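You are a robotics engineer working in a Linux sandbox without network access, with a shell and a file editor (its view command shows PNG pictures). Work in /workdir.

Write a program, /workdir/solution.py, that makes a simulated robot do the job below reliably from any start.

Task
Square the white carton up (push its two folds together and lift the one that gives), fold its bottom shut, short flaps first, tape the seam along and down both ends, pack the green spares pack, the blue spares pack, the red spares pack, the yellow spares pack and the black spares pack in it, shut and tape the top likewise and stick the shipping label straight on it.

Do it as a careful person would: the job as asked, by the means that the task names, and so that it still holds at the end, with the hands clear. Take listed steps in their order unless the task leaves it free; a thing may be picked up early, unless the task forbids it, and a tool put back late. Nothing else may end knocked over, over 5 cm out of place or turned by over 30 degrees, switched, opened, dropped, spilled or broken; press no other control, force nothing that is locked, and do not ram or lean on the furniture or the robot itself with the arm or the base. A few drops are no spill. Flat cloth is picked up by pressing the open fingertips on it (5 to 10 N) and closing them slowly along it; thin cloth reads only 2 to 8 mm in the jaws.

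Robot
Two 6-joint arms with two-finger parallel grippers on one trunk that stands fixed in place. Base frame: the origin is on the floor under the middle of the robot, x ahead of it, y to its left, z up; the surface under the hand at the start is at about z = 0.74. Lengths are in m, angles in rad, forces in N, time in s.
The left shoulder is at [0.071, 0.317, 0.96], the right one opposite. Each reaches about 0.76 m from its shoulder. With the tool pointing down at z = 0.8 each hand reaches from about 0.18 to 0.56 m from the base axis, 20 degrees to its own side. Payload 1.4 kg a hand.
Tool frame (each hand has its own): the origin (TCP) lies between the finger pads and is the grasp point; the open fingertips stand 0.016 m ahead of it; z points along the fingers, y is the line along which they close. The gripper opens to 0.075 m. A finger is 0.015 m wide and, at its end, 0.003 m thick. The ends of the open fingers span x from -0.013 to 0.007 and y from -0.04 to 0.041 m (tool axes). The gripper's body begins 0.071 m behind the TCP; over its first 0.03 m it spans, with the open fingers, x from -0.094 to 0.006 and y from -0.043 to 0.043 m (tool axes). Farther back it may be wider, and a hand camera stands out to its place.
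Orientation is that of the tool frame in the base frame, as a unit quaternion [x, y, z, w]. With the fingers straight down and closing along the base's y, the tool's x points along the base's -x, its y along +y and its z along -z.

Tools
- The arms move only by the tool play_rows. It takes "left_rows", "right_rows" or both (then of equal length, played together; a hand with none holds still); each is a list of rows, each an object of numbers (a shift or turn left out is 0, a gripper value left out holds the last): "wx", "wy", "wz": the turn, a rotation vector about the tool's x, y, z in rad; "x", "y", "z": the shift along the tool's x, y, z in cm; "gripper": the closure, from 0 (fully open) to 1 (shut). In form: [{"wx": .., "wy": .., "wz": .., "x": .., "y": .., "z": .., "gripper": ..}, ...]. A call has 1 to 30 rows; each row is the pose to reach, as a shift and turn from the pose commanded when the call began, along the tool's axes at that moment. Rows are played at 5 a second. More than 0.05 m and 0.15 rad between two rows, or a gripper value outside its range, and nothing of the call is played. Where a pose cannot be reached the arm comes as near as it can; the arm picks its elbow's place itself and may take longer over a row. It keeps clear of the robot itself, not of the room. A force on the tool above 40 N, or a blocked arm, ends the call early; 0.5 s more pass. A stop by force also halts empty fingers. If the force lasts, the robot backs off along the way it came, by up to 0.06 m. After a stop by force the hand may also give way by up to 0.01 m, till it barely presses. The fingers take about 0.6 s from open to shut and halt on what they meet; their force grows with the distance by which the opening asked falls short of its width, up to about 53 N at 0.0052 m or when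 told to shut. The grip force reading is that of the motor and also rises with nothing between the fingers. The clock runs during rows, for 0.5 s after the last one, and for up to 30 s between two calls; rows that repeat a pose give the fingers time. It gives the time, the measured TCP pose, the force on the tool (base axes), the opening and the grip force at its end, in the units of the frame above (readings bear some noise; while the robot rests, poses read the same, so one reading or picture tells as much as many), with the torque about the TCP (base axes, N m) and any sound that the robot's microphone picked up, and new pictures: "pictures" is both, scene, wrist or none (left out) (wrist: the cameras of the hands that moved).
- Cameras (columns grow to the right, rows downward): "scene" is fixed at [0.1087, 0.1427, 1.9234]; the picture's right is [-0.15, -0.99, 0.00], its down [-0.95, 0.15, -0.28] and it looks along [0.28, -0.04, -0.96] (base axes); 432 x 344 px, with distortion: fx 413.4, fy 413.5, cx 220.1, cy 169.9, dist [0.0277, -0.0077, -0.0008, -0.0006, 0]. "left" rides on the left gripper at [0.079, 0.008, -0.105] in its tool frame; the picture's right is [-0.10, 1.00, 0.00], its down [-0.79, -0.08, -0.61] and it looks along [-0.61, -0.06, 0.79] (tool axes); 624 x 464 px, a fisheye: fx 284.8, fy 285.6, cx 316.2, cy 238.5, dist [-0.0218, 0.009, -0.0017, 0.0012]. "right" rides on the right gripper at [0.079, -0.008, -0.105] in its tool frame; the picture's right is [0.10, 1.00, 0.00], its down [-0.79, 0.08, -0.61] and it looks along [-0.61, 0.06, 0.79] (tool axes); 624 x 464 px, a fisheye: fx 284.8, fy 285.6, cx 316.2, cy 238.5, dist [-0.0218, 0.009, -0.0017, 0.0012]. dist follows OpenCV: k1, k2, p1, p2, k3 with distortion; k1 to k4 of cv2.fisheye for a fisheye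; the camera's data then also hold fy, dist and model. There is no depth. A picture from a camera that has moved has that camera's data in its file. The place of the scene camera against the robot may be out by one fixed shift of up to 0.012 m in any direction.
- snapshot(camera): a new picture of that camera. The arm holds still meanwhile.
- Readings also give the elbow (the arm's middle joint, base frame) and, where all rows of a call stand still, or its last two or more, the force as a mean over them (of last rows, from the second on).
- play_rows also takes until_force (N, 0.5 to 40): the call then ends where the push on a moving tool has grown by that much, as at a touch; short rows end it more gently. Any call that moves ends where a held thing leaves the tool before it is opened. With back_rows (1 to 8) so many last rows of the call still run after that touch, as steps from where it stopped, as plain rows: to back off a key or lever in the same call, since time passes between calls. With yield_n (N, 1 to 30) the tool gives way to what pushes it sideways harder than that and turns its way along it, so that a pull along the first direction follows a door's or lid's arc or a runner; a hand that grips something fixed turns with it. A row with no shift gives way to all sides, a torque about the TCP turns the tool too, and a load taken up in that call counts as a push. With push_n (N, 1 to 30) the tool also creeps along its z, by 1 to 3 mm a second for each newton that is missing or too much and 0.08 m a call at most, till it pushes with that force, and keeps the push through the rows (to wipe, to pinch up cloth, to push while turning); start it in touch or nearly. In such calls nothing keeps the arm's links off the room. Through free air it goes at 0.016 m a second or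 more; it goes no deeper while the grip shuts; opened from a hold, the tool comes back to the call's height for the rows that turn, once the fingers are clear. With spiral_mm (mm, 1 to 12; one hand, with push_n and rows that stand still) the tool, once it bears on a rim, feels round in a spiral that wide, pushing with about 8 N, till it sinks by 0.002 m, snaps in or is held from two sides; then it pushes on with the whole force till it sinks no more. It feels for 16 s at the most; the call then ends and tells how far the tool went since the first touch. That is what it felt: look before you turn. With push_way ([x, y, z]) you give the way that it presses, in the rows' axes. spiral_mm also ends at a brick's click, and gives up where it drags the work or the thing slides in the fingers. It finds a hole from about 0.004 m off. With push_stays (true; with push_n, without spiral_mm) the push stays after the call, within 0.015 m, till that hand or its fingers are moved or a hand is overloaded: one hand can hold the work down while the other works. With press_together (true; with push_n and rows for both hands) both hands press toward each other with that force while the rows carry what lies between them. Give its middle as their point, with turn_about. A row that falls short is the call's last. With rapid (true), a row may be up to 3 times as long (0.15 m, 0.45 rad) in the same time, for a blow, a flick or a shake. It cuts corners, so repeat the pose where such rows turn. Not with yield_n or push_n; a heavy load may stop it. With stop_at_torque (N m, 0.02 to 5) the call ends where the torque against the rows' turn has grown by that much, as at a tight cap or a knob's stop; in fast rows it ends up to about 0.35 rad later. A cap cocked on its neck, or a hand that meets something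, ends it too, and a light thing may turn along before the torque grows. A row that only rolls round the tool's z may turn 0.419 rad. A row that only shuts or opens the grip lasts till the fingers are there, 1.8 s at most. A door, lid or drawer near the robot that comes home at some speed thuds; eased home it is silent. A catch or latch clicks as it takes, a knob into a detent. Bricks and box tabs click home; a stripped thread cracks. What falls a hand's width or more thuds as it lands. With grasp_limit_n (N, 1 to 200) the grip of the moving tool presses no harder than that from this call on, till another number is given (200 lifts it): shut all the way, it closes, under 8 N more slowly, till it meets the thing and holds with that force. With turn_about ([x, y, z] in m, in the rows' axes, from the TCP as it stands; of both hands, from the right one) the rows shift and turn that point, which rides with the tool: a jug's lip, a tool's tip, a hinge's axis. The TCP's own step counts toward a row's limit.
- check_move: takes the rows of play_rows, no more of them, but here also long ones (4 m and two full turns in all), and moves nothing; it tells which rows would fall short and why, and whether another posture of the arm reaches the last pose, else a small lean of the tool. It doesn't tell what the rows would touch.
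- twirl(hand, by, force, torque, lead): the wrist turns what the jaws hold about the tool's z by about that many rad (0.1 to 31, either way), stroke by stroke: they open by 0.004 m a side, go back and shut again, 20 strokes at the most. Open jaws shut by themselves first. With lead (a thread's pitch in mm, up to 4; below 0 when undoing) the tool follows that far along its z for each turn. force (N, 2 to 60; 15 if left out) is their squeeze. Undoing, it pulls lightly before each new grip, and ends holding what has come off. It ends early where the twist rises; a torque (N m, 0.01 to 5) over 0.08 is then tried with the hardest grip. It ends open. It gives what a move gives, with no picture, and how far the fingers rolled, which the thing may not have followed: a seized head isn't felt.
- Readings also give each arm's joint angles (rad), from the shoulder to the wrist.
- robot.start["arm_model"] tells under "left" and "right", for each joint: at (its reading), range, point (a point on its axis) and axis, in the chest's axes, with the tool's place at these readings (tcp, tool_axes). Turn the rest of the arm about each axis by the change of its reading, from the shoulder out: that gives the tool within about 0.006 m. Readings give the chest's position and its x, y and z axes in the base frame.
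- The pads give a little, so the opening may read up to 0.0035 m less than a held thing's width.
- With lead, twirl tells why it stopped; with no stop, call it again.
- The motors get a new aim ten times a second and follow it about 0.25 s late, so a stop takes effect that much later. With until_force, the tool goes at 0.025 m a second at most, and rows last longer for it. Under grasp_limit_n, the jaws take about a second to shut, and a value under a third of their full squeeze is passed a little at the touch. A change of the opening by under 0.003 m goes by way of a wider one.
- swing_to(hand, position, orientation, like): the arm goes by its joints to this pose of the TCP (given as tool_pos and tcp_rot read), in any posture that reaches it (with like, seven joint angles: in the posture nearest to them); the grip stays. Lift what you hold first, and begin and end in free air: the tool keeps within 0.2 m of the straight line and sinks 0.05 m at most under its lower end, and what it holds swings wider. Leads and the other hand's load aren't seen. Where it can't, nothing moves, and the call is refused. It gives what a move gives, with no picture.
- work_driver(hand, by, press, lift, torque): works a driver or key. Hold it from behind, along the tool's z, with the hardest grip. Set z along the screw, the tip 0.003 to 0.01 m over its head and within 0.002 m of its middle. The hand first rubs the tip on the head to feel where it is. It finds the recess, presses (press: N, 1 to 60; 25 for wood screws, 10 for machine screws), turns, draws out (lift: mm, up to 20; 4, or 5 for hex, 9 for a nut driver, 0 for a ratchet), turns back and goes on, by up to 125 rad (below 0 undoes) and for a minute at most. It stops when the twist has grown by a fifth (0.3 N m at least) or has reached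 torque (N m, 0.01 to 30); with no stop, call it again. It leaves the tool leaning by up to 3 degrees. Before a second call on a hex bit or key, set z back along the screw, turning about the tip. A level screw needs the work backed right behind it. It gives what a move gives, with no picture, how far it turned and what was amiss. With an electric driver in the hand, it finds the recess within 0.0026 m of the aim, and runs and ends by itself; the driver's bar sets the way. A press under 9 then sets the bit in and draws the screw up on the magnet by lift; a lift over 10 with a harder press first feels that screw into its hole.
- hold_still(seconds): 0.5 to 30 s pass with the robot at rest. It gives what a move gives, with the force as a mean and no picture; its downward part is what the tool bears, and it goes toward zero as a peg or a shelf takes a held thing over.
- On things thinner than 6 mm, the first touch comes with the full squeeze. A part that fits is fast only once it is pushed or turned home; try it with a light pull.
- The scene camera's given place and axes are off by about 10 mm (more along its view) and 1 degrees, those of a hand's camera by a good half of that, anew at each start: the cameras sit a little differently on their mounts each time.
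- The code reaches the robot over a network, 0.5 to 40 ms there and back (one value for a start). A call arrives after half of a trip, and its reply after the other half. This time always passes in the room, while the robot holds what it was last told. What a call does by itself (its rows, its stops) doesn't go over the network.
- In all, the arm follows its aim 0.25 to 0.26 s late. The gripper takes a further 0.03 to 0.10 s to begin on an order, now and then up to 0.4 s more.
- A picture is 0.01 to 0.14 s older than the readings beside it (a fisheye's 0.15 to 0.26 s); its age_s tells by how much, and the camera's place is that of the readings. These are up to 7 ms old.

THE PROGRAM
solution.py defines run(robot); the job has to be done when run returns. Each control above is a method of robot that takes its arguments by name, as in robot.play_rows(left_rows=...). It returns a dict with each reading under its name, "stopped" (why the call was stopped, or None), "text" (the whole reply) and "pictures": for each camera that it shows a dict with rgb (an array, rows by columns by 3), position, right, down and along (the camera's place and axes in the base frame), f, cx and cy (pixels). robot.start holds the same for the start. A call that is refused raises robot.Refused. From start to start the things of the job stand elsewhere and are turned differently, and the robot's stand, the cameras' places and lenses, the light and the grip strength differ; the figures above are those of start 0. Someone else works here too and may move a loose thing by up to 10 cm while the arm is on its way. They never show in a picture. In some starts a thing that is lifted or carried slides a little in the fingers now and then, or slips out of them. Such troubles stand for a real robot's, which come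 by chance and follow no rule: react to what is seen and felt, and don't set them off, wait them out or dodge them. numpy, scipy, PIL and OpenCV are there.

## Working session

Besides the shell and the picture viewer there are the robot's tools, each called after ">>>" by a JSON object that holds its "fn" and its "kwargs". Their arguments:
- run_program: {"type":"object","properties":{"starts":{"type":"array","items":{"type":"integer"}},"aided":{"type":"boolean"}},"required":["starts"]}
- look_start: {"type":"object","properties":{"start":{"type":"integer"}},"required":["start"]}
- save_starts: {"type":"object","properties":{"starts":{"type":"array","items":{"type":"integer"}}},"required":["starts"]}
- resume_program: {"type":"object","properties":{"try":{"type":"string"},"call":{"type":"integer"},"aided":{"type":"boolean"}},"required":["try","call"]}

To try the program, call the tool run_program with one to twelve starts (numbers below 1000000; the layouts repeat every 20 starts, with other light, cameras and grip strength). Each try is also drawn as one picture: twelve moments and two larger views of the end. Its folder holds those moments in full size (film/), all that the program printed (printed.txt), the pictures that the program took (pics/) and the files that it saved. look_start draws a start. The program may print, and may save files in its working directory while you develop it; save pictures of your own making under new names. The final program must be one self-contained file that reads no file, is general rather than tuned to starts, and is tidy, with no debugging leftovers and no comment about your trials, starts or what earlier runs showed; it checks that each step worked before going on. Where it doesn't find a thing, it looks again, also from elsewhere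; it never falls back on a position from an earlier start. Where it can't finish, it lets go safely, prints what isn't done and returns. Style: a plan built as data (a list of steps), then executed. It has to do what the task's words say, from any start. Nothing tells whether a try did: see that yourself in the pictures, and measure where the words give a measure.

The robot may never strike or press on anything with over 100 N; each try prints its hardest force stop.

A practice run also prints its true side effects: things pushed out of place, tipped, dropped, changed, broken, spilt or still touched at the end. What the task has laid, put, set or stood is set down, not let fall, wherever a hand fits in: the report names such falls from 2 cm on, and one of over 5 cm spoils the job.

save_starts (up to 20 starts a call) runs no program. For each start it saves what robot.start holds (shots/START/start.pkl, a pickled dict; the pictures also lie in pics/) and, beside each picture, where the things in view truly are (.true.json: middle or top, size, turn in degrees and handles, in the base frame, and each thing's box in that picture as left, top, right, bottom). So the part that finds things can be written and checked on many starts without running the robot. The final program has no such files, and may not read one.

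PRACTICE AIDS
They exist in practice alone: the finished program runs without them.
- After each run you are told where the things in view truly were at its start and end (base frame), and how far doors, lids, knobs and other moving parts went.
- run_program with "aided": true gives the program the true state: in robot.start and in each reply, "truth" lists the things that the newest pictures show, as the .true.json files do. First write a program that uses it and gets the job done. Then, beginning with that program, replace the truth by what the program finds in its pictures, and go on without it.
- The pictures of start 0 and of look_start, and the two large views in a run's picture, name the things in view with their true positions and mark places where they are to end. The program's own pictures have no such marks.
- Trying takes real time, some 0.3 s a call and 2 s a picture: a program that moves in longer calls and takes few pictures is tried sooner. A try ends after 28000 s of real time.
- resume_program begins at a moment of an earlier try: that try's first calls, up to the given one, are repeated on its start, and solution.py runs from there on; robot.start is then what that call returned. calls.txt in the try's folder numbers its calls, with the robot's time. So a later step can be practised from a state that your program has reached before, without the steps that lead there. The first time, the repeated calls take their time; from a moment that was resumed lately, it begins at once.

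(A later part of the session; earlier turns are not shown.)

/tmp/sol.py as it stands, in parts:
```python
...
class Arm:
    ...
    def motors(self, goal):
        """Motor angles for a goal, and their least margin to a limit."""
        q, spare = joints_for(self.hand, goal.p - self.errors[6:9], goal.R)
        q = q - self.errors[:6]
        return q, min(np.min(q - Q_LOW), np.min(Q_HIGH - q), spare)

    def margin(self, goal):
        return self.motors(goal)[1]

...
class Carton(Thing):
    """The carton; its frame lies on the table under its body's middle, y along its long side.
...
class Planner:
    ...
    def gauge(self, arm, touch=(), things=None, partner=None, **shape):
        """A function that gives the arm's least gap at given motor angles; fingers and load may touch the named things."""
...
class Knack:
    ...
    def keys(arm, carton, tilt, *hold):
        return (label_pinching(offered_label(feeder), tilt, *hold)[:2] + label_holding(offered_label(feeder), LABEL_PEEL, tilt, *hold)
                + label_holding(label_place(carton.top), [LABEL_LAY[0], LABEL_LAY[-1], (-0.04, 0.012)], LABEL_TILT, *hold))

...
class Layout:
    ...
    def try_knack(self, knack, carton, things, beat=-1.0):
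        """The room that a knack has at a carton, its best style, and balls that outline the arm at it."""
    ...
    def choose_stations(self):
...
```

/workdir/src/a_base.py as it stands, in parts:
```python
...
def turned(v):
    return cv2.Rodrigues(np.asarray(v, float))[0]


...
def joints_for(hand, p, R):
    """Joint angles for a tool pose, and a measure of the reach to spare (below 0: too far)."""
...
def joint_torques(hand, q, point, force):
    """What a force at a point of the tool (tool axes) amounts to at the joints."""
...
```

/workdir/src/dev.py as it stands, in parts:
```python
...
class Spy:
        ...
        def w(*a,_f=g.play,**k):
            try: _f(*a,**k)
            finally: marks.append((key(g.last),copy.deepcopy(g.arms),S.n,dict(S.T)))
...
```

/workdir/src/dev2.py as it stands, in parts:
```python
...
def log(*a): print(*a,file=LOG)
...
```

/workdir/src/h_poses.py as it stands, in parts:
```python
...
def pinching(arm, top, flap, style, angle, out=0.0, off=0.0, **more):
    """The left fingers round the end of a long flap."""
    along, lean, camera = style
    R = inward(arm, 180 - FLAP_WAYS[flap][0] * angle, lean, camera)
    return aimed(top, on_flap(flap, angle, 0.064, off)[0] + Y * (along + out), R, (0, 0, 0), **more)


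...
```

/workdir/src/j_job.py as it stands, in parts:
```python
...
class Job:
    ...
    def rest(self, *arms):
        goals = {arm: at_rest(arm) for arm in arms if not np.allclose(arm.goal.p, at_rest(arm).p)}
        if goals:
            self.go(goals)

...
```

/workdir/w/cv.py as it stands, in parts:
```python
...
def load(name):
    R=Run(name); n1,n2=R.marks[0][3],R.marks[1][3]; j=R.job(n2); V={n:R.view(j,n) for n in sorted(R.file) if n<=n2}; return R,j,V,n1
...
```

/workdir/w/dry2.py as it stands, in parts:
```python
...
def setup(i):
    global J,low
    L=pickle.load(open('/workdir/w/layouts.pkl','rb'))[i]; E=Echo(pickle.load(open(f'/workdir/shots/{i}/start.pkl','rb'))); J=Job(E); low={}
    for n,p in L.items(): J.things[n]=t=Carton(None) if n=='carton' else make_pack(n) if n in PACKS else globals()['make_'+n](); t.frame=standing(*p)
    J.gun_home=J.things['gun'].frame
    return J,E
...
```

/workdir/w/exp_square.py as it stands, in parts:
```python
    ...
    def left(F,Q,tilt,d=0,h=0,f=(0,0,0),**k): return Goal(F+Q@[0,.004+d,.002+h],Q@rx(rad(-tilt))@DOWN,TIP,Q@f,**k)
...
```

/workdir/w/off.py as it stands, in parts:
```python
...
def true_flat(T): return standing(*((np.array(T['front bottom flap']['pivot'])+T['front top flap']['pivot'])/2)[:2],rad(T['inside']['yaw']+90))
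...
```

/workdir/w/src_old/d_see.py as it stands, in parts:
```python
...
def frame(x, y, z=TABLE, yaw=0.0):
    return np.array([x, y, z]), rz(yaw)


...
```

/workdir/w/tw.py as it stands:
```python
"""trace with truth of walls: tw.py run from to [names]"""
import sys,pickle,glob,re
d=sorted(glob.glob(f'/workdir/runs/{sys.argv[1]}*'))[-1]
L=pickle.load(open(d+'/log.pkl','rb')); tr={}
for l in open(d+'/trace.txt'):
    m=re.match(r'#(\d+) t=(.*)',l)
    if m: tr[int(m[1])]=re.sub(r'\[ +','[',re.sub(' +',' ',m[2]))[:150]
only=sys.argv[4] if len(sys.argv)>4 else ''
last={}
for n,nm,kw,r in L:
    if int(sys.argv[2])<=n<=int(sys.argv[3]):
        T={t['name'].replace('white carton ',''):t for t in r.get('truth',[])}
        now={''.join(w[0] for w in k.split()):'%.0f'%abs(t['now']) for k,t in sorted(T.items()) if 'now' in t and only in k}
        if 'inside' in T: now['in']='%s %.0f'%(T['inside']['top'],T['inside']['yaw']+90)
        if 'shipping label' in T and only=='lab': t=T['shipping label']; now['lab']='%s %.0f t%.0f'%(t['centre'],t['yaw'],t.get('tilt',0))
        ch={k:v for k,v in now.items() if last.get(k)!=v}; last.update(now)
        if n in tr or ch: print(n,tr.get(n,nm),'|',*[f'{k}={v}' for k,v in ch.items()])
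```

```bash
cd /workdir; cat w/dry2.py; cat w/mklay.py
```

```text
"""dry run of the whole plan on surveyed layouts: dry2.py [-v] layouts..."""
import sys; sys.path[:0]=['/workdir/src','/workdir/w']
import os; os.environ['OMP_NUM_THREADS']=os.environ['OPENBLAS_NUM_THREADS']='1'
from dev2 import *
class Echo:
    class Refused(Exception): pass
    def __init__(s,start): s.start=start; s.r=dict(start); s.n=0
    def play_rows(s,**kw):
        for h in SIDE:
            for w in kw.get(h+'_rows',[]):
                rows=kw[h+'_rows']
                if 'gripper' in w:
                    t=[f.f_locals['thing'].width for f,_ in traceback.walk_stack(sys._getframe()) if f.f_code.co_name=='take']
                    s.r[h+'_gripper_width']=max(opening(w['gripper']),t[0] if t else .002)
        s.r['clock']+=len(rows)/5+.5; s.n+=1; return dict(s.r,stopped=None,heard='rip, snap')
    def swing_to(s,**k): return dict(s.r,stopped=None)
    def hold_still(s,seconds): s.r["clock"]+=seconds; return dict(s.r,stopped=None)
def read(a,r):
    if not hasattr(a,'aim'): return read0(a,r)
    a.q=a.aim; a.width=r[a.hand+'_gripper_width']
read0=Arm.read; Arm.read=read
Eyes.view=lambda e,a:None; Eyes.spot=lambda *a,**k:True; Eyes.misfit=lambda *a:0; Eyes.match_carton=lambda e,v,c,s:(99+(c.slant==90),c)
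for n,v in(('taped',1),('label_slant',0),('in_hand',None)): setattr(Eyes,n,lambda *a,v=v,**k:v)
play0=Rig.play
def play(g,paths,**k):
    P=J.planner
    for a,path in paths.items():
        hard=TRUNK+[b for n,t in J.things.items() if n!='carton' and not(where().split(':')[0] in('take','put','draw_near','lay_label','stow') and np.linalg.norm(t.frame.p[:2]-path[-1].p[:2])<.07+.1*('draw' in where() or 'label' in where())) for b in t.boxes()]
        for i,G in list(enumerate(path))[::-2]:
            o=g.other(a); B=P.posed(a,G); C=Carton(J.carton.frame,J.carton.stance,shut=90) if 'carton' in J.things else None
            for kind,v,lim in(('m',a.margin(G),.04),('hit',box_gaps(B[2:],hard).min(),.008),('arms',ball_gaps(B,P.posed(o,paths[o][i] if o in paths else None)).min(),.006),('table',(np.delete(B[:44],FINGERS,0)@[0,0,1,-1]).min()-TABLE,.008)):
                k_=(where(),a.hand[0]*(kind!='arms'),kind)
                if v<low.get(k_,lim): low[k_]=round(float(v),3)
    play0(g,paths,**k)
Rig.play=play
def setup(i):
    global J,low
    L=pickle.load(open('/workdir/w/layouts.pkl','rb'))[i]; E=Echo(pickle.load(open(f'/workdir/shots/{i}/start.pkl','rb'))); J=Job(E); low={}
    for n,p in L.items(): J.things[n]=t=Carton(None) if n=='carton' else make_pack(n) if n in PACKS else globals()['make_'+n](); t.frame=standing(*p)
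    J.gun_home=J.things['gun'].frame
    return J,E
def draw(J):
    im=np.full((450,750,3),255,np.uint8); px=lambda p:np.int32(np.c_[(.8-p[:,1])*500,(.95-p[:,0])*500])
    for b,c in zip(J.layout.reserved,px(J.layout.reserved)): cv2.circle(im,c.tolist(),int(b[3]*500),(230,230,230),-1)
    cv2.polylines(im,[cv2.convexHull(px(J.things['table'].frame(block([*TABLE_SIZE,0],[*TABLE_SIZE/2,0]))))],1,(0,150,0))
    col={'green':(0,160,0),'blue':(255,0,0),'red':(0,0,255),'yellow':(0,200,200),'gun':(0,100,255)}
    for n,t in J.things.items():
        for f,w in((t.frame,2),(J.first[n],1)):
            for s in (Carton(None) if n=='carton' and w==1 else t).solids: cv2.polylines(im,[cv2.convexHull(px(f(s)))],1,col.get(n,(0,0,0)),w)
    return im
def one(i):
    J,E=setup(i); o=f'{i}:'; t0=time.time(); J.first={n:t.frame for n,t in J.things.items()}; what='stations'; im=None
    try:
        J.rest(*J.arms); J.layout.choose_stations(); o+=' '.join(f'{n[0]}({c.frame.p[0]:.2f},{c.frame.p[1]:.2f},{np.degrees(c.frame.yaw):.0f})' for n,c in J.layout.stations.items())+f' {time.time()-t0:.0f}s'
        for k,(what,action,*args) in list(enumerate(PLAN))[2:]:
            t=time.time(); c=E.r['clock']; action(J,*args)
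            if '-v' in sys.argv or time.time()-t>15: o+=f' [{k} {time.time()-t:.0f}s sim {E.r["clock"]-c:.0f}]'
            if action is make_room: im=draw(J)
        o+=' DONE'
    except Exception as e: o+=f'\n   FAIL {what}: {e!r} '+str([f'{f.name}:{f.lineno}' for f in traceback.extract_tb(sys.exc_info()[2])][1:5])
    cv2.imwrite(f'/tmp/lay{i:02d}.png',draw(J) if im is None else im)
    return o+f' sim {E.r["clock"]:.0f} calls {E.n} cpu {time.time()-t0:.0f}\n   '+'; '.join(f'{" ".join(k)} {v}' for k,v in low.items())
if __name__=='__main__':
    from multiprocessing import Pool
    ids=[int(a) for a in sys.argv[1:] if a[0]!='-'] or sorted(pickle.load(open('/workdir/w/layouts.pkl','rb')))
    for r in Pool(2).imap(one,ids): print(r,flush=True)
"""collects surveyed layouts into w/layouts.pkl"""
import sys; sys.path[:0]=['/workdir/src','/workdir/w']
from off import *
import n_run
f='/workdir/w/layouts.pkl'; L=pickle.load(open(f,'rb')) if os.path.exists(f) else {}
pl=lambda t:(*t.frame.p[:2].round(4),round(t.frame.yaw,4))
for st in(20,21,22,23,25,26,27,28,29):
    if st-20 in L: continue
    g,P,E,V,T=load(st); C=Carton(true_flat(T)); E.calibrate(V[:14],[C],WIDE); d={'carton':pl(C)}
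    for v in V: v.p,v.R=v.arm.camera(v.q)
    for n,(h,lo,hi) in n_run.SOUGHT.items():
        t=make_pack(n) if n in PACKS else globals()['make_'+n](); assert E.spot(t,V,lo,hi) or n=='feeder',(st,n)
        if n=='feeder': t.frame=standing(*T['shipping label']['centre'][:2],rad(T['shipping label']['yaw']+90))
        d[n]=pl(t)
    L[st-20]=d
for p in sorted(glob.glob('/workdir/runs/*/job.pkl')):
    i=int(p.split('start')[1].split('/')[0])%20
    if i not in L:
        for k,what,b,*_ in pickle.load(open(p,'rb')):
            if what=='find the other things': L[i]={n:pl(t) for n,t in pickle.loads(b).things.items()}
pickle.dump(L,open(f,'wb')); print(sorted(L))
```

```bash
cd /workdir; python w/mklay.py; cat > /tmp/t1.py <<'E'
import sys; sys.path[:0]=['/workdir/w']
from dry2 import *
J,E=setup(15); J.rest(*J.arms); J.layout.choose_stations()
for n in('bottom','top'):
    c=J.layout.stations[n]; print(n,c.frame.p,c.frame.yaw)
    s=Carton(c.frame,c.stance,shut=90); s.flaps['near']=0
    for st in product((.102,.11),(45,55,65,75,85),(1,-1)):
        g=J.planner.gauge(J.left,('carton',),{'carton':s},NOTHING,width=.003)
        G=[pinching(J.left,c.top,'far',st,a,o) for a,o in((0,.07),(0,0),(40,0),(58,0),(65,0),(72,0),(81,0),(81,.05))]
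        print(st,'gap',[int(1000*g(J.left.motors(k)[0])) for k in G],'m',[round(J.left.margin(k),2) for k in G].__repr__().replace('np.float64',''))
E
python /tmp/t1.py
```

```text
[0, 1, 2, 3, 5, 6, 7, 8, 9, 10, 11, 12, 13, 14, 15, 16]
bottom [ 0.45 -0.06  0.74] 0.06981317007977318
(0.102, 45, 1) gap [123, 94, 66, 9, 0, 7, 14, 48] m [(0.28), (0.08), (0.16), (0.25), (0.3), (0.34), (0.27), (0.24)]
(0.102, 45, -1) gap [114, 108, 33, -10, -8, -11, -12, 16] m [(0.22), (0.08), (0.93), (0.77), (0.67), (0.57), (0.25), (0.19)]
(0.102, 55, 1) gap [124, 84, 64, 22, 16, 19, 24, 67] m [(0.28), (0.04), (0.15), (0.25), (0.3), (0.35), (0.29), (0.27)]
(0.102, 55, -1) gap [124, 109, 33, -6, -6, -6, -7, 36] m [(0.39), (0.34), (0.92), (0.73), (0.65), (0.5), (0.22), (0.17)]
(0.102, 65, 1) gap [123, 73, 62, 42, 38, 39, 40, 87] m [(0.25), (-0.06), (0.12), (0.24), (0.29), (0.34), (0.32), (0.31)]
(0.102, 65, -1) gap [128, 101, 39, 13, 12, 12, 5, 55] m [(0.43), (0.5), (0.73), (0.73), (0.64), (0.45), (0.2), (0.17)]
(0.102, 75, 1) gap [123, 62, 57, 48, 47, 47, 47, 97] m [(0.13), (-0.29), (0.02), (0.18), (0.25), (0.31), (0.35), (0.35)]
(0.102, 75, -1) gap [130, 92, 50, 33, 32, 28, 24, 74] m [(0.26), (0.35), (0.53), (0.59), (0.54), (0.39), (0.2), (0.17)]
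(0.102, 85, 1) gap [118, 50, 48, 47, 47, 46, 46, 95] m [(-0.37), (-0.76), (-0.19), (0.05), (0.15), (0.24), (0.31), (0.2)]
(0.102, 85, -1) gap [134, 83, 57, 49, 48, 43, 40, 89] m [(0.1), (0.24), (0.34), (0.37), (0.39), (0.31), (0.19), (0.17)]
(0.11, 45, 1) gap [122, 99, 68, 13, 4, 11, 17, 55] m [(0.3), (0.1), (0.17), (0.26), (0.3), (0.35), (0.26), (0.23)]
(0.11, 45, -1) gap [113, 110, 33, -10, -8, -11, -12, 24] m [(0.21), (0.1), (0.92), (0.75), (0.65), (0.56), (0.24), (0.19)]
(0.11, 55, 1) gap [123, 90, 70, 29, 24, 27, 30, 75] m [(0.31), (0.06), (0.17), (0.26), (0.31), (0.35), (0.28), (0.27)]
(0.11, 55, -1) gap [122, 112, 34, 1, 1, 1, -2, 44] m [(0.36), (0.35), (0.91), (0.72), (0.63), (0.5), (0.21), (0.17)]
(0.11, 65, 1) gap [122, 80, 68, 49, 46, 47, 48, 94] m [(0.29), (-0.03), (0.13), (0.25), (0.29), (0.34), (0.32), (0.31)]
(0.11, 65, -1) gap [128, 105, 43, 21, 20, 20, 13, 63] m [(0.42), (0.49), (0.72), (0.72), (0.64), (0.44), (0.19), (0.16)]
(0.11, 75, 1) gap [121, 69, 65, 56, 55, 55, 55, 105] m [(0.19), (-0.25), (0.04), (0.19), (0.25), (0.32), (0.35), (0.35)]
(0.11, 75, -1) gap [130, 97, 56, 41, 39, 36, 32, 82] m [(0.25), (0.34), (0.51), (0.57), (0.55), (0.39), (0.19), (0.17)]
(0.11, 85, 1) gap [118, 58, 56, 55, 55, 54, 54, 94] m [(-0.27), (-0.74), (-0.18), (0.06), (0.15), (0.24), (0.3), (0.18)]
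(0.11, 85, -1) gap [134, 88, 64, 57, 56, 51, 48, 97] m [(0.09), (0.22), (0.32), (0.35), (0.36), (0.31), (0.18), (0.17)]
top [ 0.47 -0.08  0.74] 0.0
(0.102, 45, 1) gap [102, 94, 66, 9, 0, 7, 14, 48] m [(0.31), (0.13), (0.2), (0.28), (0.32), (0.34), (0.11), (0.07)]
(0.102, 45, -1) gap [100, 84, 33, -10, -8, -11, -12, 16] m [(0.15), (0.02), (0.88), (0.75), (0.53), (0.3), (0.04), (-0.05)]
(0.102, 55, 1) gap [101, 84, 64, 22, 16, 19, 24, 66] m [(0.32), (0.09), (0.19), (0.28), (0.32), (0.36), (0.16), (0.14)]
(0.102, 55, -1) gap [106, 100, 33, -6, -6, -6, -7, 36] m [(0.29), (0.23), (0.88), (0.67), (0.46), (0.26), (0.02), (-0.05)]
(0.102, 65, 1) gap [99, 73, 62, 42, 38, 39, 40, 62] m [(0.3), (0.0), (0.15), (0.26), (0.31), (0.35), (0.23), (0.21)]
(0.102, 65, -1) gap [108, 101, 39, 13, 12, 12, 5, 55] m [(0.42), (0.46), (0.68), (0.59), (0.41), (0.23), (0.03), (-0.02)]
(0.102, 75, 1) gap [96, 62, 57, 48, 47, 47, 47, 60] m [(0.21), (-0.21), (0.06), (0.21), (0.27), (0.32), (0.29), (0.29)]
(0.102, 75, -1) gap [96, 92, 50, 33, 32, 28, 24, 73] m [(0.25), (0.32), (0.48), (0.5), (0.36), (0.22), (0.05), (0.02)]
(0.102, 85, 1) gap [79, 50, 48, 47, 47, 46, 46, 57] m [(-0.25), (-0.71), (-0.16), (0.07), (0.16), (0.25), (0.28), (0.17)]
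(0.102, 85, -1) gap [72, 72, 57, 49, 48, 43, 40, 71] m [(0.09), (0.2), (0.29), (0.32), (0.26), (0.17), (0.07), (0.05)]
(0.11, 45, 1) gap [102, 99, 68, 13, 4, 11, 17, 55] m [(0.33), (0.15), (0.21), (0.29), (0.33), (0.34), (0.1), (0.07)]
(0.11, 45, -1) gap [101, 88, 33, -10, -8, -11, -12, 24] m [(0.16), (0.04), (0.87), (0.75), (0.52), (0.29), (0.02), (-0.06)]
(0.11, 55, 1) gap [101, 90, 70, 29, 24, 27, 30, 66] m [(0.34), (0.12), (0.21), (0.29), (0.33), (0.36), (0.16), (0.14)]
(0.11, 55, -1) gap [106, 101, 34, 1, 1, 1, -2, 44] m [(0.29), (0.25), (0.87), (0.67), (0.46), (0.25), (0.01), (-0.05)]
(0.11, 65, 1) gap [98, 80, 68, 49, 46, 47, 48, 62] m [(0.33), (0.03), (0.17), (0.27), (0.31), (0.36), (0.22), (0.21)]
(0.11, 65, -1) gap [108, 105, 43, 21, 20, 20, 13, 63] m [(0.41), (0.46), (0.66), (0.59), (0.41), (0.23), (0.02), (-0.02)]
(0.11, 75, 1) gap [96, 69, 65, 56, 55, 55, 55, 60] m [(0.23), (-0.17), (0.08), (0.22), (0.27), (0.33), (0.29), (0.29)]
(0.11, 75, -1) gap [96, 96, 56, 41, 39, 36, 32, 73] m [(0.24), (0.31), (0.46), (0.5), (0.36), (0.21), (0.04), (0.02)]
(0.11, 85, 1) gap [79, 58, 56, 55, 55, 54, 54, 57] m [(-0.13), (-0.68), (-0.15), (0.08), (0.17), (0.25), (0.26), (0.15)]
(0.11, 85, -1) gap [72, 72, 64, 57, 56, 51, 48, 71] m [(0.08), (0.19), (0.28), (0.3), (0.26), (0.17), (0.07), (0.05)]
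```

```bash
cd /workdir; cat > w/sag.py <<'E'
"""joint-space rest errors of free moves: sag.py RUN..."""
import sys; sys.path[:0]=['/workdir/src']
from dev2 import *
def rows(d):
    L=pickle.load(open(d+'/log.pkl','rb')); told={}; out={h:[] for h in SIDE}
    tr={int(m[1]):m[2] for l in open(d+'/trace.txt') for m in [re.match(r'#(\d+) t=\d+ (\w*)',l)] if m}
    for i,(n,nm,kw,r) in enumerate(L):
        if nm=='swing_to': told[kw['hand']]=(np.array(kw['position']),Rot.from_quat(kw['orientation']).as_matrix())
        if nm=='play_rows':
            for h in SIDE:
                if h+'_rows' in kw and h in told:
                    p,R=told[h]; P=[(p+R@[w['x'],w['y'],w['z']]/100,R@turned([w['wx'],w['wy'],w['wz']])) for w in kw[h+'_rows']]
                    told[h]=P[-1]; Q=np.array([joints_for(h,*x)[0] for x in [(p,R)]+P])
                    if i+1<len(L) and L[i+1][1]=='hold_still' and L[i+1][2]['seconds']<1 and len(Q)>4:
                        rr=L[i+1][3]; q=joints_for(h,np.array(rr[h+'_tool_pos']),Rot.from_quat(rr[h+'_tcp_rot']).as_matrix())[0]
                        out[h].append((n,tr.get(n),Q[-1],q-Q[-1],np.tanh((Q[-1]-Q[-4])/.01)))
    return out
if __name__=='__main__':
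  for a in sys.argv[1:]:
    d=sorted(glob.glob(f'/workdir/runs/{a}*'))[-1]
    for h,D in rows(d).items():
        E=np.degrees([x[3] for x in D]); Sg=np.array([x[4] for x in D]); G=np.array([joint_torques(h,x[2],np.array([-.044,0,-.11]),-UP) for x in D])
        print(a,h,len(D))
        for j in range(6):
            A=np.c_[np.ones(len(D)),Sg[:,j],G[:,j]]; c=np.linalg.lstsq(A,E[:,j],rcond=1e-4)[0]
            print('  j%d mean %.2f sd %.2f | const %.2f fric %.2f grav %.2f (mean G %.2f) res %.2f'%(j,E[:,j].mean(),E[:,j].std(),*c,G[:,j].mean(),(E[:,j]-A@c).std()))
E
ls runs/*/log.pkl | tail -30 | xargs ls -la | awk '{print $5,$9}'; python w/sag.py 082_start35 082_start36
```

```text
577644 runs/055_start32/log.pkl
264977 runs/056_start30/log.pkl
575460 runs/058_start33/log.pkl
902331 runs/058_start34/log.pkl
27196 runs/059_start33/log.pkl
139655 runs/060_start33/log.pkl
146145 runs/061_start34/log.pkl
232479 runs/062_start34/log.pkl
106655 runs/063_start33/log.pkl
76528 runs/064_start33/log.pkl
582024 runs/065_start33/log.pkl
192215 runs/066_start33/log.pkl
182905 runs/067_start33/log.pkl
182482 runs/068_start33/log.pkl
360288 runs/069_start33/log.pkl
84396 runs/070_start33/log.pkl
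116822 runs/071_start33/log.pkl
198347 runs/072_start33/log.pkl
186341 runs/073_start33/log.pkl
55458 runs/074_start33/log.pkl
269638 runs/075_start33/log.pkl
496603 runs/076_start33/log.pkl
443523 runs/077_start33/log.pkl
1367174 runs/078_start33/log.pkl
305615 runs/079_start33/log.pkl
14907 runs/080_start33/log.pkl
286715 runs/081_start33/log.pkl
1776344 runs/082_start35/log.pkl
1290606 runs/082_start36/log.pkl
102565 runs/083_start35/log.pkl
082_start35 left 31
  j0 mean -0.36 sd 0.84 | const -0.36 fric 0.04 grav 0.00 (mean G 0.00) res 0.84
  j1 mean -0.33 sd 1.00 | const 0.22 fric 0.13 grav -2.02 (mean G 0.28) res 0.98
  j2 mean 0.12 sd 0.76 | const 0.85 fric 0.06 grav -3.25 (mean G 0.23) res 0.73
  j3 mean -0.38 sd 2.28 | const -0.62 fric -0.71 grav 14.27 (mean G 0.01) res 2.09
  j4 mean -0.56 sd 2.26 | const -0.44 fric -0.24 grav 10.46 (mean G -0.01) res 2.21
  j5 mean -0.52 sd 1.39 | const -0.46 fric -0.22 grav 0.00 (mean G -0.00) res 1.37
082_start35 right 28
  j0 mean -0.06 sd 0.36 | const -0.05 fric -0.08 grav 0.00 (mean G 0.00) res 0.36
  j1 mean -0.00 sd 0.45 | const 0.34 fric -0.25 grav -0.94 (mean G 0.33) res 0.34
  j2 mean 0.12 sd 0.54 | const 0.20 fric -0.29 grav -0.05 (mean G 0.25) res 0.48
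  j3 mean -0.03 sd 0.86 | const -0.31 fric -0.39 grav 6.54 (mean G 0.02) res 0.74
  j4 mean -0.03 sd 0.66 | const -0.10 fric -0.54 grav 5.69 (mean G 0.02) res 0.29
  j5 mean -0.14 sd 0.88 | const -0.14 fric -0.63 grav 0.00 (mean G 0.00) res 0.66
082_start36 left 34
  j0 mean -0.00 sd 0.17 | const -0.00 fric -0.04 grav 0.00 (mean G 0.00) res 0.16
  j1 mean 0.07 sd 0.30 | const 0.16 fric -0.22 grav -0.28 (mean G 0.35) res 0.20
  j2 mean -0.04 sd 0.35 | const -0.97 fric -0.09 grav 4.02 (mean G 0.24) res 0.31
  j3 mean 0.16 sd 0.58 | const 0.08 fric -0.40 grav -1.61 (mean G 0.03) res 0.46
  j4 mean -0.02 sd 0.64 | const -0.05 fric -0.53 grav 4.11 (mean G 0.00) res 0.14
  j5 mean 0.15 sd 0.67 | const 0.11 fric -0.62 grav 0.00 (mean G 0.00) res 0.26
082_start36 right 12
  j0 mean -0.05 sd 0.17 | const -0.05 fric -0.09 grav 0.00 (mean G 0.00) res 0.15
  j1 mean -0.06 sd 0.29 | const 0.60 fric -0.16 grav -1.63 (mean G 0.36) res 0.19
  j2 mean -0.00 sd 0.45 | const 0.65 fric -0.32 grav -2.59 (mean G 0.25) res 0.35
  j3 mean 0.17 sd 0.70 | const -0.19 fric -0.39 grav 8.57 (mean G 0.03) res 0.50
  j4 mean -0.02 sd 0.79 | const 0.01 fric -0.65 grav 3.82 (mean G -0.01) res 0.11
  j5 mean -0.26 sd 0.54 | const -0.16 fric -0.48 grav -0.00 (mean G 0.00) res 0.28
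```

```bash
cd /workdir; cat > /tmp/t2.py <<'E'
import sys; sys.path[:0]=['/workdir/w']
from sag import *
for x in rows('/workdir/runs/082_start35')['left']: print(x[0],x[1],np.degrees(x[3]).round(1))
L=pickle.load(open('/workdir/runs/082_start35/log.pkl','rb'))
for n,nm,kw,r in L:
    if n<260 and (nm=='swing_to' or r.get('stopped') or 'reach' in r.get('text','')): print(n,nm,kw.get('hand'),r.get('stopped'),[l for l in r['text'].split('\n') if 'reach' in l])
E
python /tmp/t2.py; grep -n "L e" runs/082_start35/trace.txt | sed 's/ R e.*//; s/ F\[.*//' | cut -d: -f2- | awk '{printf "%s | ", $0}' | sed 's/  */ /g; s/t=[0-9]* //g' | cut -c1-3500
```

```text
11 calibrate [-0.2 -0.3  0.5 -0.5  0.7 -0.7]
14 calibrate [-0.   0.4  0.2  0.1 -0.6  0.1]
17 calibrate [-0.6  0.4 -0.2 -0.4  0.3 -0.2]
21 calibrate [-0.1 -0.2  0.1 -0.3  0.9 -0.8]
24 calibrate [ 0.1  0.4 -0.3 -0.2  0.5 -0.2]
27 calibrate [-0.5 -0.1  0.1  0.7 -0.6 -1.2]
30 calibrate [-0.9  0.4 -0.  -0.5 -1.1 -1.1]
70 survey [ 0.5 -0.8  0.4 -0.4  1.1  0.2]
88 draw_near [-0.1 -0.5  0.7  0.5  0.6 -0.8]
93 draw_near [-0.  -0.   0.3 -0.6  0.7 -0.3]
97 take [ 0.1 -0.2 -0.1 -0.1 -0.7 -0.6]
108 find_tube [-0.2  0.1 -0.3 -0.3 -0.6  0.2]
112 pry_open [ 0.  -0.1  0.1 -0.3  0.4 -0.7]
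125 find_tube [ 0.1 -0.2  0.1  0.3 -0.8  0.3]
129 square_up [ 0.1 -0.3 -0.1 -0.2  0.6 -0.3]
164 square_up [-0.3 -0.9  0.3  0.1 -2.3 -1.4]
196 square_up [-0.5 -0.7  0.4  0.1 -2.2 -1.5]
217 clamp [-0.  -2.5  0.3  5.5 -1.3  3.3]
224 locate [-1.7 -3.4  2.  -3.3 -3.2 -4.3]
228 shift [-2.3  2.  -2.4  2.2 -3.1 -1. ]
237 locate [-1.8 -1.8  1.2 -2.4 -3.5 -3.1]
242 fold_short_flaps [-2.6  1.2 -0.8  1.1 -3.6 -0.7]
250 locate [-1.5 -1.7  1.  -2.2 -3.7 -2.4]
254 fold_long_flap [-1.2 -1.2  1.2 -1.5 -2.3 -2.3]
280 locate [-0.  -0.3  0.4 -0.  -1.7  1.2]
284 locate [  0.4   0.3  -1.5 -10.1   8.9  -0.9]
298 locate [-0.1 -0.2 -0.   0.1 -0.7  0.1]
302 locate [0.6 0.4 0.2 0.3 0.3 0. ]
311 locate [ 1.1 -0.1  0.3 -0.5  1.   1.7]
318 locate [ 0.3  0.1  0.   0.6 -0.9  1.3]
333 locate [ 0.2 -0.1 -0.2  0.3 -0.4 -0.1]
1 swing_to left None []
2 swing_to right None []
139 play_rows None stopped in row 1 (right hand): the held thing left the tool; the commanded pose is now the measured one []
140 swing_to right None []
#3 rest:31 L e[-2 0 0] | #5 calibrate:14 L e[-3 -2 -2] | #11 calibrate:24 L e[ 3 -2 0] | #14 calibrate:24 L e[ 1 0 -2] | #17 calibrate:24 L e[-2 -4 0] | #21 calibrate:24 L e[-3 -1 -1] | #24 calibrate:24 L e[-1 -1 -1] | #27 calibrate:24 L e[-4 4 -2] | #30 calibrate:24 L e[ 0 -2 2] | #33 rest:31 L e[ 2 0 -1] | #56 rest:31 L e[ 0 0 -1] | #66 survey:37 L e[-2 -4 -3] | #70 survey:37 L e[-1 4 -3] | #73 rest:31 L e[ 3 3 -1] | #77 rest:31 L e[0 0 0] | #88 draw_near:82 L e[-3 0 -3] | #91 draw_near:97 L e[0 3 3] | #92 draw_near:98 L e[0 3 0] | #93 draw_near:101 L e[ 0 1 -4] | #97 take:57 L e[6 2 4] | #100 take:59 L e[0 0 0] | #101 take:60 L e[1 0 0] | #102 take:65 L e[ 0 -2 -3] | #103 put:77 L e[2 1 2] | #104 put:78 L e[-1 2 2] | #105 put:80 L e[0 2 0] | #106 put:81 L e[0 1 0] | #108 find_tube:9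 L e[ 0 -2 -1] | #112 pry_open:40 L e[ 0 -2 1] | #116 back_up:17 L e[-2 1 0] | #117 back_up:21 L e[-2 -1 1] | #118 squeeze:28 L e[-4 -2 1] | #119 squeeze:28 L e[-1 -8 2] | #120 squeeze:28 L e[ 1 -3 -1] | #121 squeeze:28 L e[ 1 -4 1] | #123 squeeze:28 L e[ 0 -1 0] | #124 pry_open:49 L e[ 0 2 -1] | #125 find_tube:9 L e[-2 -3 -1] | #129 square_up:62 L e[2 0 2] | #133 back_up:17 L e[-3 0 0] | #134 back_up:21 L e[-3 -1 1] | #136 squeeze:28 L e[ 0 -2 0] | #138 squeeze:28 L e[-1 -1 0] | #142 square_up:71 L e[ 6 -2 1] | #143 rest:31 L e[ 0 -10 6] | #149 find_tube:9 L e[ -3 -12 1] | #154 rest:31 L e[ -1 -11 5] | #156 find_tube:9 L e[ -2 -14 1] | #160 find_tube:9 L e[ 0 -12 1] | #164 square_up:62 L e[ 0 3 -1] | #168 back_up:17 L e[-1 4 -1] | #169 back_up:21 L e[2 3 0] | #171 squeeze:28 L e[-2 -1 -1] | #172 squeeze:28 L e[ 0 1 -1] | #174 square_up:71 L e[ 3 1 -2] | #175 rest:31 L e[-2 -6 5] | #181 find_tube:9 L e[ -2 -11 1] | #186 rest:31 L e[ -2 -10 5] | #188 find_tube:9 L e[ -1 -12 2] | #192 find_tube:9 L e[ 0 -12 2] | #196 square_up:62 L e[ 1 2 -3] | #200 back_up:17 L e[-2 5 -1] | #201 back_up:21 L e[-1 4 0] | #203 squeeze:28 L e[-3 -1 0] | #204 squeeze:28 L e[-1 0 -1] | #206 square_up:71 L e[ 6 -1 0] | #207 rest:31 L e[ 2 -13 4] | #213 find_tube:9 L e[ -4 -15 2] | #217 clamp:82 L e[ 1 1 -3] | #221 clamp:84 L e[-3 0 -5] | #222 tip_over:114 L e[ 4 -4 -3] | #223 unclamp:89 L e[ 2 0 -1] | #224 locate:97 L e[ -2 -14 2] | #228 shift:143 L e[-1 -9 -3] | #232 shift:145 L e[-4 -6 -5] | #233 shift:146 L e[-2 -6 -4] | #234 shift:150 L e[-3 -8 -4] | #235 shift:151 L e[-3 -7 -4] | #236 shift:152 L e[ 0 -10 -7] | #237 locate:97 L e[ -1 -13 0] | #242 fold_short_flaps:170 L e[-3 -7 -9] | #246 fold_short_flaps:172 L e[-4 -4 -9] | #248 fold_short_flaps:176 L e[ 1 -7 -8] | #250 locate:97 L e[ -3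 -13 -2] | #254 fold_long_flap:189 | #259 fold_long_flap:194 L e[ 0 -4 -8] | #260 fold_long_flap:195 L e[ 1 -4 -8] | #261 fold_long_flap:199 L e[ 4 -4 -3] | #263 fold_long_flap:203 | #264 fold_long_flap:208 | #266 fold_long_flap:210 L e[10 -4 28] | #267 fold_long_flap:211 L e[ 6 -8 18] | #273 rest:31 L e[ 28 -33 4] | #280 locate:97 L e[-5 -3 -4] | #284 locate:97 L e[-4 14 21] | #288 locate:97 L e[2 2 1] | #292 locate:97 L e[0 0 0] | #296 rest:31 L e[2 1 0] | #298 locate:97 L e[-1 -1 0] | #302 locate:97 L e[ 0 3 -1] | #306 locate:97 L e[ 0 0 -1] | #311 locate:97 L e[ 3 1 -2] | #316 rest:31 L e[1 0 0] | #318 locate:97 L e[-3 -1 -2] | #322 locate:97 L e[-2 0 0] | #326 locate:97 L e[-2 0 0] | #333 locate:97 L e[0 0 0] | 
```

```bash
cd /workdir; python w/tw.py 082_start35 118 222 "left wall" | grep "lw=" | sed 's/L e.*R e/R e/; s/ F\[.*|/ |/' ; for r in 058_start33 058_start34 055_start32 056_start30 061_start34 062_start34 063_start33 065_start33; do echo $r $(python w/tw.py $r 0 400 "left wall" | grep "lw=" | awk '{f=$3; if($2=="hold_still")f="hold"; for(i=1;i<=NF;i++) if($i ~ /^lw=/) printf "%s:%s ", substr(f,1,5), substr($i,4)}' | cut -c1-330); done
```

```text
118 189 squeeze:28 R e[3 4 1] | lw=2 in=[0.366, 0.298, 0.829] -1
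119 190 squeeze:28 R e[4 12 2] | lw=4 in=[0.366, 0.298, 0.828] -1
120 195 squeeze:28 R e[-3 7 2] | lw=64 in=[0.364, 0.295, 0.831] -3
121 197 squeeze:28 R e[0 9 2] | lw=81 in=[0.363, 0.293, 0.834] -3
122 hold_still | lw=82 in=[0.363, 0.291, 0.834] -3
123 208 squeeze:28 R e[1 -3 0] | lw=18 in=[0.365, 0.295, 0.828] -1
135 228 square_up:64 R e[1 0 1] | lw=17
136 232 squeeze:28 R e[2 4 1] | lw=66 in=[0.367, 0.299, 0.831] -2
137 play_rows | lw=78 in=[0.373, 0.064, 0.83] -3
138 242 squeeze:28 R e[0 2 0] | lw=99 in=[0.376, -0.002, 0.833] -3
140 swing_to | lw=101 in=[0.377, -0.002, 0.832] -3
141 244 square_up:69 R e[4 1 -3] | lw=104
142 245 square_up:71 L e[6 -2 1] | lw=102 in=[0.377, 0.001, 0.828] -3
148 play_rows | lw=80
170 302 square_up:64 R e[-1 2 1] | lw=81
172 306 squeeze:28 R e[0 3 0] | lw=98
173 307 square_up:69 R e[1 1 -4] | lw=103
174 308 square_up:71 L e[3 1 -2] | lw=104
176 313 square_up:73 R e[2 2 -5] | lw=129
177 hold_still | lw=130
179 332 square_up:75 R e[1 0 -1] | lw=83
203 368 squeeze:28 R e[4 6 -1] | lw=86
204 370 squeeze:28 R e[0 2 -1] | lw=98
205 371 square_up:69 R e[3 0 -4] | lw=103
208 376 square_up:73 R e[2 1 -7] | lw=130
211 396 square_up:75 R e[1 0 0] | lw=84
221 410 clamp:84 R e[-2 2 -1] | lw=88
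222 414 tip_over:114 R e[2 0 -1] | lw=94 in=[0.424, -0.006, 0.931] -2
058_start33 |:2
058_start34 |:2
055_start32 |:2
056_start30 squar:2 squee:20 squee:37 squee:58 squee:64 squee:81 squee:97 squar:103 squar:101 squar:132 hold:133 |:88 clamp:90
061_start34 |:2
062_start34 |:2
063_start33 squar:2
065_start33 L:2 L:6 L:2 L:7 L:2 L:7 L:2 L:4 L:2 L:6 L:2 L:3 L:2 L:5 L:3 L:2 L:6 L:2 L:6 L:2
```

```bash
cd /workdir; cat src/k_table.py src/m_label.py
```

```text
from j_job import *

# What is looked for at first: by which hand, and between which corners.
SOUGHT = {"sheet": ("left", (0.48, -0.3), (0.9, 0.45)), "feeder": ("right", (0.22, -0.68), (0.82, -0.05)),
          "gun": ("right", (0.12, -0.58), (0.6, 0)), **dict.fromkeys(PACKS, ("left", (0.12, -0.1), (0.85, 0.78))),
          "table": ("right", (0.08, -0.78), (0.38, -0.35))}


def calibrate(job):
    """Find the flat carton, and from many views of it how the arms and their cameras are off."""
    job.things["unseen"] = UNSEEN
    job.rest(*job.arms)
    for y, swing in ((0.05, 20), (0.15, 0), (-0.05, 40)):
        views = job.eyes.look(job.arms, np.array([0.42, y, TABLE]), 0.42, 55, swing)
        match, frame = max((search([view], FLAT_PATTERN, (0.17, -0.25), (0.62, 0.35), rad(range(-42, 43, 6))) for view in views), key=lambda found: found[0])
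        if match > 0.6:
            break
    else:
        raise Trouble("the flat carton is not to be seen")
    carton = Carton(frame.then(-Y * FLAT_MIDDLE))
    for arm in job.arms:
        job.rest(job.rig.other(arm))
        for goal in job.planner.varied_views(arm, frame(Y * 0.04 * arm.side), 7):
            job.go({arm: goal})
            views.append(job.eyes.view(arm))
    if job.eyes.calibrate(views, [carton], WIDE)[0] < 60 * len(views):
        raise Trouble("the views of the flat carton do not agree")
    job.things["carton"], job.first_views = carton, views


def survey(job):
    """Find everything else on the table, and refine the calibration on all of it."""
    makers = {"table": make_table, "sheet": make_sheet, "feeder": make_feeder, "gun": make_gun}
    views, found = list(job.first_views), {}
    for arm, (x, y) in product(job.arms[::-1], ((0.55, 0.3), (0.4, 0.45))):
        job.rest(job.rig.other(arm))
        views += job.eyes.look([arm], np.array([x, y * arm.side, TABLE]), 0.38, 65)
    for name, (hand, low, high) in SOUGHT.items():
        found[name] = make_pack(name) if name in PACKS else makers[name]()
        if name == "table":
            high = high[0], min(high[1], found["feeder"].frame.p[1] - 0.06, found["gun"].frame.p[1] - 0.12)
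        targets = list(product((0.7, 0.3), repeat=2))
        while not job.eyes.spot(found[name], views, low, high):
            if not targets:
                raise Trouble(f"the {name} is not to be seen")
            arm = getattr(job, hand)
            job.rest(job.rig.other(arm))
            views += job.eyes.look([arm], np.r_[low + np.subtract(high, low) * targets.pop(), TABLE], 0.38, 60)
    job.things.update(found)
    del job.things["unseen"]
    job.rest(job.left)
    views += job.eyes.find(job.right, "feeder")
    job.eyes.calibrate(views, [thing for thing in job.things.values() if thing.outlines], CLOSE)
    job.gun_home = job.things["gun"].frame
    job.layout.choose_stations()


def ready_gun(job):
    """See that the tape gun lies aside, turned so that it can be taken up for taping."""
    arm, gun = job.right, job.things["gun"]
    if job.layout.spare(gun) > 0.005 and any(job.usable(arm, "gun", gun.frame, [TAPING_GRASP])):
        return
    for spare in (0.035, 0.02, 0.01):
        places = job.layout.free_places("gun", np.arange(0.18, 0.62, 0.02), np.arange(-0.6, -0.1, 0.02), range(-150, 151, 10), spare, spare)
        if job.carry(arm, "gun", (frame for frame in places if any(job.usable(arm, "gun", frame, [TAPING_GRASP], 0.015))), CARRY_GRASPS):
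            return
    raise Trouble("there is no place to lay the tape gun aside")


def stowing_grasps(job, colour, carton):
    """The grasps in which a pack goes to its berth, the roomiest first."""
    arm, knack, walls = job.left, STOW[colour], Carton(carton.frame, "upright")
    walls.hollow = True
    gap = job.planner.gauge(arm, ["carton"], {**job.layout.fixtures(), "carton": walls}, (), **knack.shape)
    rated = [(job.planner.rate(arm, knack.keys(arm, carton, grasp), gap, 0.005), grasp) for grasp, in knack.styles]
    return [grasp for room, grasp in sorted(rated, key=lambda pair: -min(pair[0], 0.012)) if room > 0.005]


def draw_near(job, colour):
    """Slide a pack that cannot be grasped where it lies toward the robot, under the fingertips."""
    arm, pack = job.left, job.things[colour]
    job.eyes.find(arm, colour)
    others, balls = [box for name, thing in job.things.items() if name != colour for box in thing.boxes()], pack.balls()
    frame, homeward = pack.frame, unit((arm_base(arm.hand) - pack.frame.p) * [1, 1, 0])
    spot = frame(UP * PACKS[colour][2]) + homeward * (pack.width / 2 - 0.014)

    def worth(shift):
        gap = min(box_gaps(Frame(frame.p + shift * share, frame.R).balls(balls), others).min() for share in np.linspace(0.2, 1, 5))
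        graspable = any(job.usable(arm, colour, Frame(frame.p + shift, frame.R), pack_grasps(colour, FAR_TILTS), 0.02))
        return min(gap, 0.015), graspable, shift @ homeward - np.linalg.norm(shift) * (1.5 if graspable else 0)

    shift = max((rz(rad(bearing)) @ homeward * length for bearing in range(-60, 61, 15) for length in (0.04, 0.07, 0.1, 0.14)), key=worth)
    style = job.planner.choose(arm, f"reach the {colour} pack", product(range(15, 41, 5), (0,), (0, 100, -100)),
                               lambda *style: [dabbing(arm, spot + shift * k, style, up) for k in (0, 1) for up in (0, 0.03)], touch=[colour], width=0.015)
    start, end = (dabbing(arm, spot + shift * k, style, 0, 6) for k in (0, 1))
    pull = start.push + 3 * unit(shift)
    job.go({arm: dabbing(arm, spot, style, 0.03, grip=1 if style[2] else 0.8)})
    job.move({arm: [dabbing(arm, spot, style), start, start.but(push=pull), end.but(push=pull), end,
                    dabbing(arm, spot + shift, style), dabbing(arm, spot + shift, style, 0.03)]}, speed=0.05)
    pack.frame = Frame(frame.p + shift, frame.R)
    job.eyes.find(arm, colour)


def pack_places(job, colour, grasps, spare, carton):
    """Free places from which a pack can be taken in one of these grasps while the carton stands open."""
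    places = job.layout.free_places(colour, np.arange(0.18, 0.66, 0.025), np.arange(0.1, 0.76, 0.025), range(0, 180, 30), 0.03, spare)
    return (frame for frame in places if any(job.usable(job.left, colour, frame, grasps, 0.018, open_carton=carton)))


def make_room(job):
    """Bring each pack to where it is out of the way and within reach."""
    arm, carton = job.left, job.layout.stations["pack"]
    for spare in (0.022, 0.022, 0.022, 0.012, 0.004, -0.01, -0.04):
        amiss = [colour for colour in PACKS if job.layout.spare(job.things[colour]) < spare / 2
                 or not any(job.usable(arm, colour, job.things[colour].frame, pack_grasps(colour, FAR_TILTS), max(spare / 2, 0.008), open_carton=carton))]
        if not amiss:
            return
        for colour in sorted(amiss, key=lambda colour: np.linalg.norm(job.things[colour].frame.p - arm_base(arm.hand))):
            grasps = pack_grasps(colour, FAR_TILTS)
            if not any(job.usable(arm, colour, job.things[colour].frame, grasps)):
                draw_near(job, colour)
            places = chain(*(pack_places(job, colour, wanted, max(spare, 0), carton) for wanted in (stowing_grasps(job, colour, carton)[:4], grasps[:8])))
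            job.carry(arm, colour, places, grasps)
    raise Trouble("the packs cannot be got out of the way")


def stow(job, colour):
    """Set a pack down in the open carton."""
    arm, pack = job.left, job.things[colour]
    job.rest(job.right)
    grasps = stowing_grasps(job, colour, job.carton)
    if not any(job.usable(arm, colour, pack.frame, grasps + pack_grasps(colour, FAR_TILTS))):
        draw_near(job, colour)
    if not any(job.usable(arm, colour, pack.frame, grasps)):
        job.carry(arm, colour, pack_places(job, colour, grasps[:4], -1, job.carton), pack_grasps(colour, FAR_TILTS))
    grasp = next(job.usable(arm, colour, pack.frame, grasps), None)
    if grasp is None:
        raise Trouble(f"the {colour} pack cannot be taken up for packing")
    job.take(arm, colour, grasp)
    job.eyes.find_carton([job.right])
    job.rest(job.right)
    above, *down = stowing(job.carton, colour, grasp)
    job.go({arm: above}, speed=0.16)
    job.move({arm: down}, speed=0.07)
    job.check_grip(arm, colour, pack.width)
    job.check_down(f"the {colour} pack does not go down to its berth", 0.012, arm)
    job.part_with(arm, pack.frame)
    del job.things[colour]
    job.move({arm: arm.goal.but(grip=closure_for(pack.width + 0.008))}, rest=3)
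    job.move({arm: above}, speed=0.1)


def return_gun(job):
    """Lay the tape gun back where it was found."""
    gun = job.things["gun"]
    at_home = lambda: np.linalg.norm(gun.frame([-ROLL, ROLL]) - job.gun_home([-ROLL, ROLL]), axis=1).max() < 0.025
    if not at_home() and job.carry(job.right, "gun", [job.gun_home], CARRY_GRASPS):
        job.eyes.confirm(job.right, "gun")
    if not at_home():
        raise Trouble("the tape gun is not back at its place")
from l_carton import *


def check_label_held(job):
    if job.right.width < 0.0001:
        raise Trouble("the label is not in the right hand")


def lay_label(job):
    """Peel the label off its feeder and lay it lengthwise on the near half of the top, its free end first."""
    left, right = job.arms
    job.rest(left)
    knack, gun = label_knack(job.things["feeder"]), job.things["gun"]
    rooms = [job.layout.try_knack(knack, job.carton, {**job.things, "gun": gun.moved(frame)})[0] for frame in (gun.frame, job.gun_home)]
    if rooms[0] < min(rooms[1], knack.enough) - 0.002:
        return_gun(job)
    job.eyes.find(right, "feeder")
    tilt, *hold = job.layout.style(knack)
    offered = offered_label(job.things["feeder"])
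    before, *pinch = label_pinching(offered, tilt, *hold)
    job.go({right: before})
    job.move({right: pinch}, speed=0.03, rest=3)
    job.move({right: label_holding(offered, LABEL_PEEL, tilt, *hold)}, speed=0.03)
    check_label_held(job)
    right.burden = np.c_[Frame(right.goal.p, right.goal.R).local(right.goal.spot + DANGLING_LABEL @ offered.R.T), np.full(len(DANGLING_LABEL), 0.02)]
    job.go({right: label_holding(label_place(job.carton.top), LABEL_LAY, LABEL_TILT, *hold)[0]}, speed=0.15)
    job.eyes.find_carton([left])
    check_label_held(job)
    place = label_place(job.carton.top)
    job.move({right: label_holding(place, LABEL_LAY, LABEL_TILT, *hold)}, speed=0.04)
    right.burden = NOTHING
    pin = lambda *style: [dabbing(left, place(X * 0.025), style, up, grip=1) for up in (0.04, 0)]
    over, on = pin(*job.planner.choose(left, "pin the label", DAB_STYLES, pin, touch=["carton"], width=0))
    job.go({left: over})
    job.move({left: [on, on.but(push=-6 * UP)]}, speed=0.05)
    job.move({right: label_holding(place, [(0, 0.005)], LABEL_TILT, *hold, 0.011)}, rest=2)
    job.move({right: label_holding(place, [(-0.04, 0.007)], LABEL_TILT, *hold, 0.011)}, speed=0.02)
    job.move({right: right.goal.but(UP * 0.05)})
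    job.move({left: [on, over]}, speed=0.05)
    job.eyes.label_slant(locate(job))


def press_label(job):
    """Press the label down all over."""
    left = job.left
    if job.retrying:
        locate(job)
    place = label_place(job.carton.top)
    dabs = [[aimed(place, [along, 0, up], rz(-np.pi / 2) @ inward(left, 180, 10, -1), push=-UP * force, grip=closure_for(0.045))
             for up, force in ((0.02, 0), (0, 0), (0, 10), (0, 10), (0, 0), (0.02, 0))] for along in (0.045, 0.027, 0.009, -0.009, -0.027, -0.045)]
    job.go({left: dabs[0][0].but(UP * 0.02, grip=closure_for(0.045))})
    job.move({left: list(chain(*dabs))}, speed=0.06)
    if abs(job.eyes.label_slant(locate(job))) > 8:
        print("Not done: the shipping label is stuck on, but not straight.")
```

```bash
cd /workdir; cat > /tmp/t3.py <<'E'
import sys; sys.path[:0]=['/workdir/w']
from dry2 import *
import json
from off import true_flat
for i in range(20):
    T={t['name'].replace('white carton ',''):t for t in json.load(open(glob.glob(f'/workdir/shots/{i}/pics/*scene.true.json')[0]))}
    J,E=setup(0); C=Carton(true_flat(T)); J.things['carton']=C
    print(i,C.frame.p[:2],round(np.degrees(C.frame.yaw)),[(round(r[0]*1000),r[1]) for k in(BACK,PRY,LIFT_FOLD) for r in [J.layout.try_knack(k,C,{})]])
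E
python /tmp/t3.py
```

```text
Traceback (most recent call last):
  File "/tmp/t3.py", line 6, in <module>
    T={t['name'].replace('white carton ',''):t for t in json.load(open(glob.glob(f'/workdir/shots/{i}/pics/*scene.true.json')[0]))}
       ~^^^^^^^^
TypeError: string indices must be integers, not 'str'
```

```bash
cd /workdir; grep -n "def true_flat" -A5 w/off.py; python -c "
import json,glob
j=json.load(open(glob.glob('/workdir/shots/4/pics/*scene.true.json')[0])); print(j.keys())
for k,v in j.items():
    if isinstance(v,list):
        for t in v: print({a:b for a,b in t.items() if a in('name','centre','yaw','size')})
" | cut -c1-150
```

```text
16:def true_flat(T): return standing(*((np.array(T['front bottom flap']['pivot'])+T['front top flap']['pivot'])/2)[:2],rad(T['inside']['yaw']+90))
17-def diff(f,p,yaw,per=360): return '(%+.0f %+.0f %+.1f)'%(*(1000*(f.p[:2]-np.array(p)[:2])),wrap(np.degrees(f.yaw)-yaw,per))
18-if __name__=='__main__':
19-  for st in map(int,sys.argv[1:]):
20-    t=time.time(); g,P,E,V,T=load(st); F=true_flat(T); o=f'{st} '
21-    m,f=search(V[:7],FLAT_PATTERN,(.2,-.25),(.62,.35),rad(range(-42,43,6)))
dict_keys(['time_s', 'things'])
{'name': 'spares pack', 'centre': [0.431, 0.296, 0.76], 'size': [0.09, 0.052, 0.04], 'yaw': -175.0}
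{'name': 'white carton inside', 'size': [0.228, 0.158], 'yaw': -90.0}
{'name': 'spares pack', 'centre': [0.371, 0.424, 0.756], 'size': [0.085, 0.05, 0.032], 'yaw': -133.0}
{'name': 'spares pack', 'centre': [0.589, 0.209, 0.753], 'size': [0.075, 0.045, 0.026], 'yaw': 11.0}
{'name': 'spares pack', 'centre': [0.26, 0.388, 0.755], 'size': [0.062, 0.04, 0.03], 'yaw': -140.0}
{'name': 'spares pack', 'centre': [0.615, 0.298, 0.752], 'size': [0.06, 0.036, 0.024], 'yaw': 109.0}
{'name': 'shipping label', 'centre': [0.505, -0.455, 0.815], 'size': [0.076, 0.114, 0.0], 'yaw': -90.0}
{'name': 'white carton back bottom flap', 'centre': [0.306, -0.08, 0.752]}
{'name': 'white carton back wall', 'centre': [0.4, -0.08, 0.752]}
{'name': 'white carton front bottom flap', 'centre': [0.306, 0.09, 0.742]}
{'name': 'white carton left bottom flap', 'centre': [0.31, 0.125, 0.749]}
{'name': 'white carton left wall', 'centre': [0.4, 0.125, 0.749]}
{'name': 'white carton back top flap', 'centre': [0.494, -0.08, 0.752]}
{'name': 'white carton front top flap', 'centre': [0.494, 0.09, 0.742]}
{'name': 'white carton left top flap', 'centre': [0.49, 0.125, 0.749]}
{'name': 'red tape gun', 'centre': [0.413, -0.306, 0.769], 'size': [0.307, 0.125, 0.058], 'yaw': 2.0}
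```

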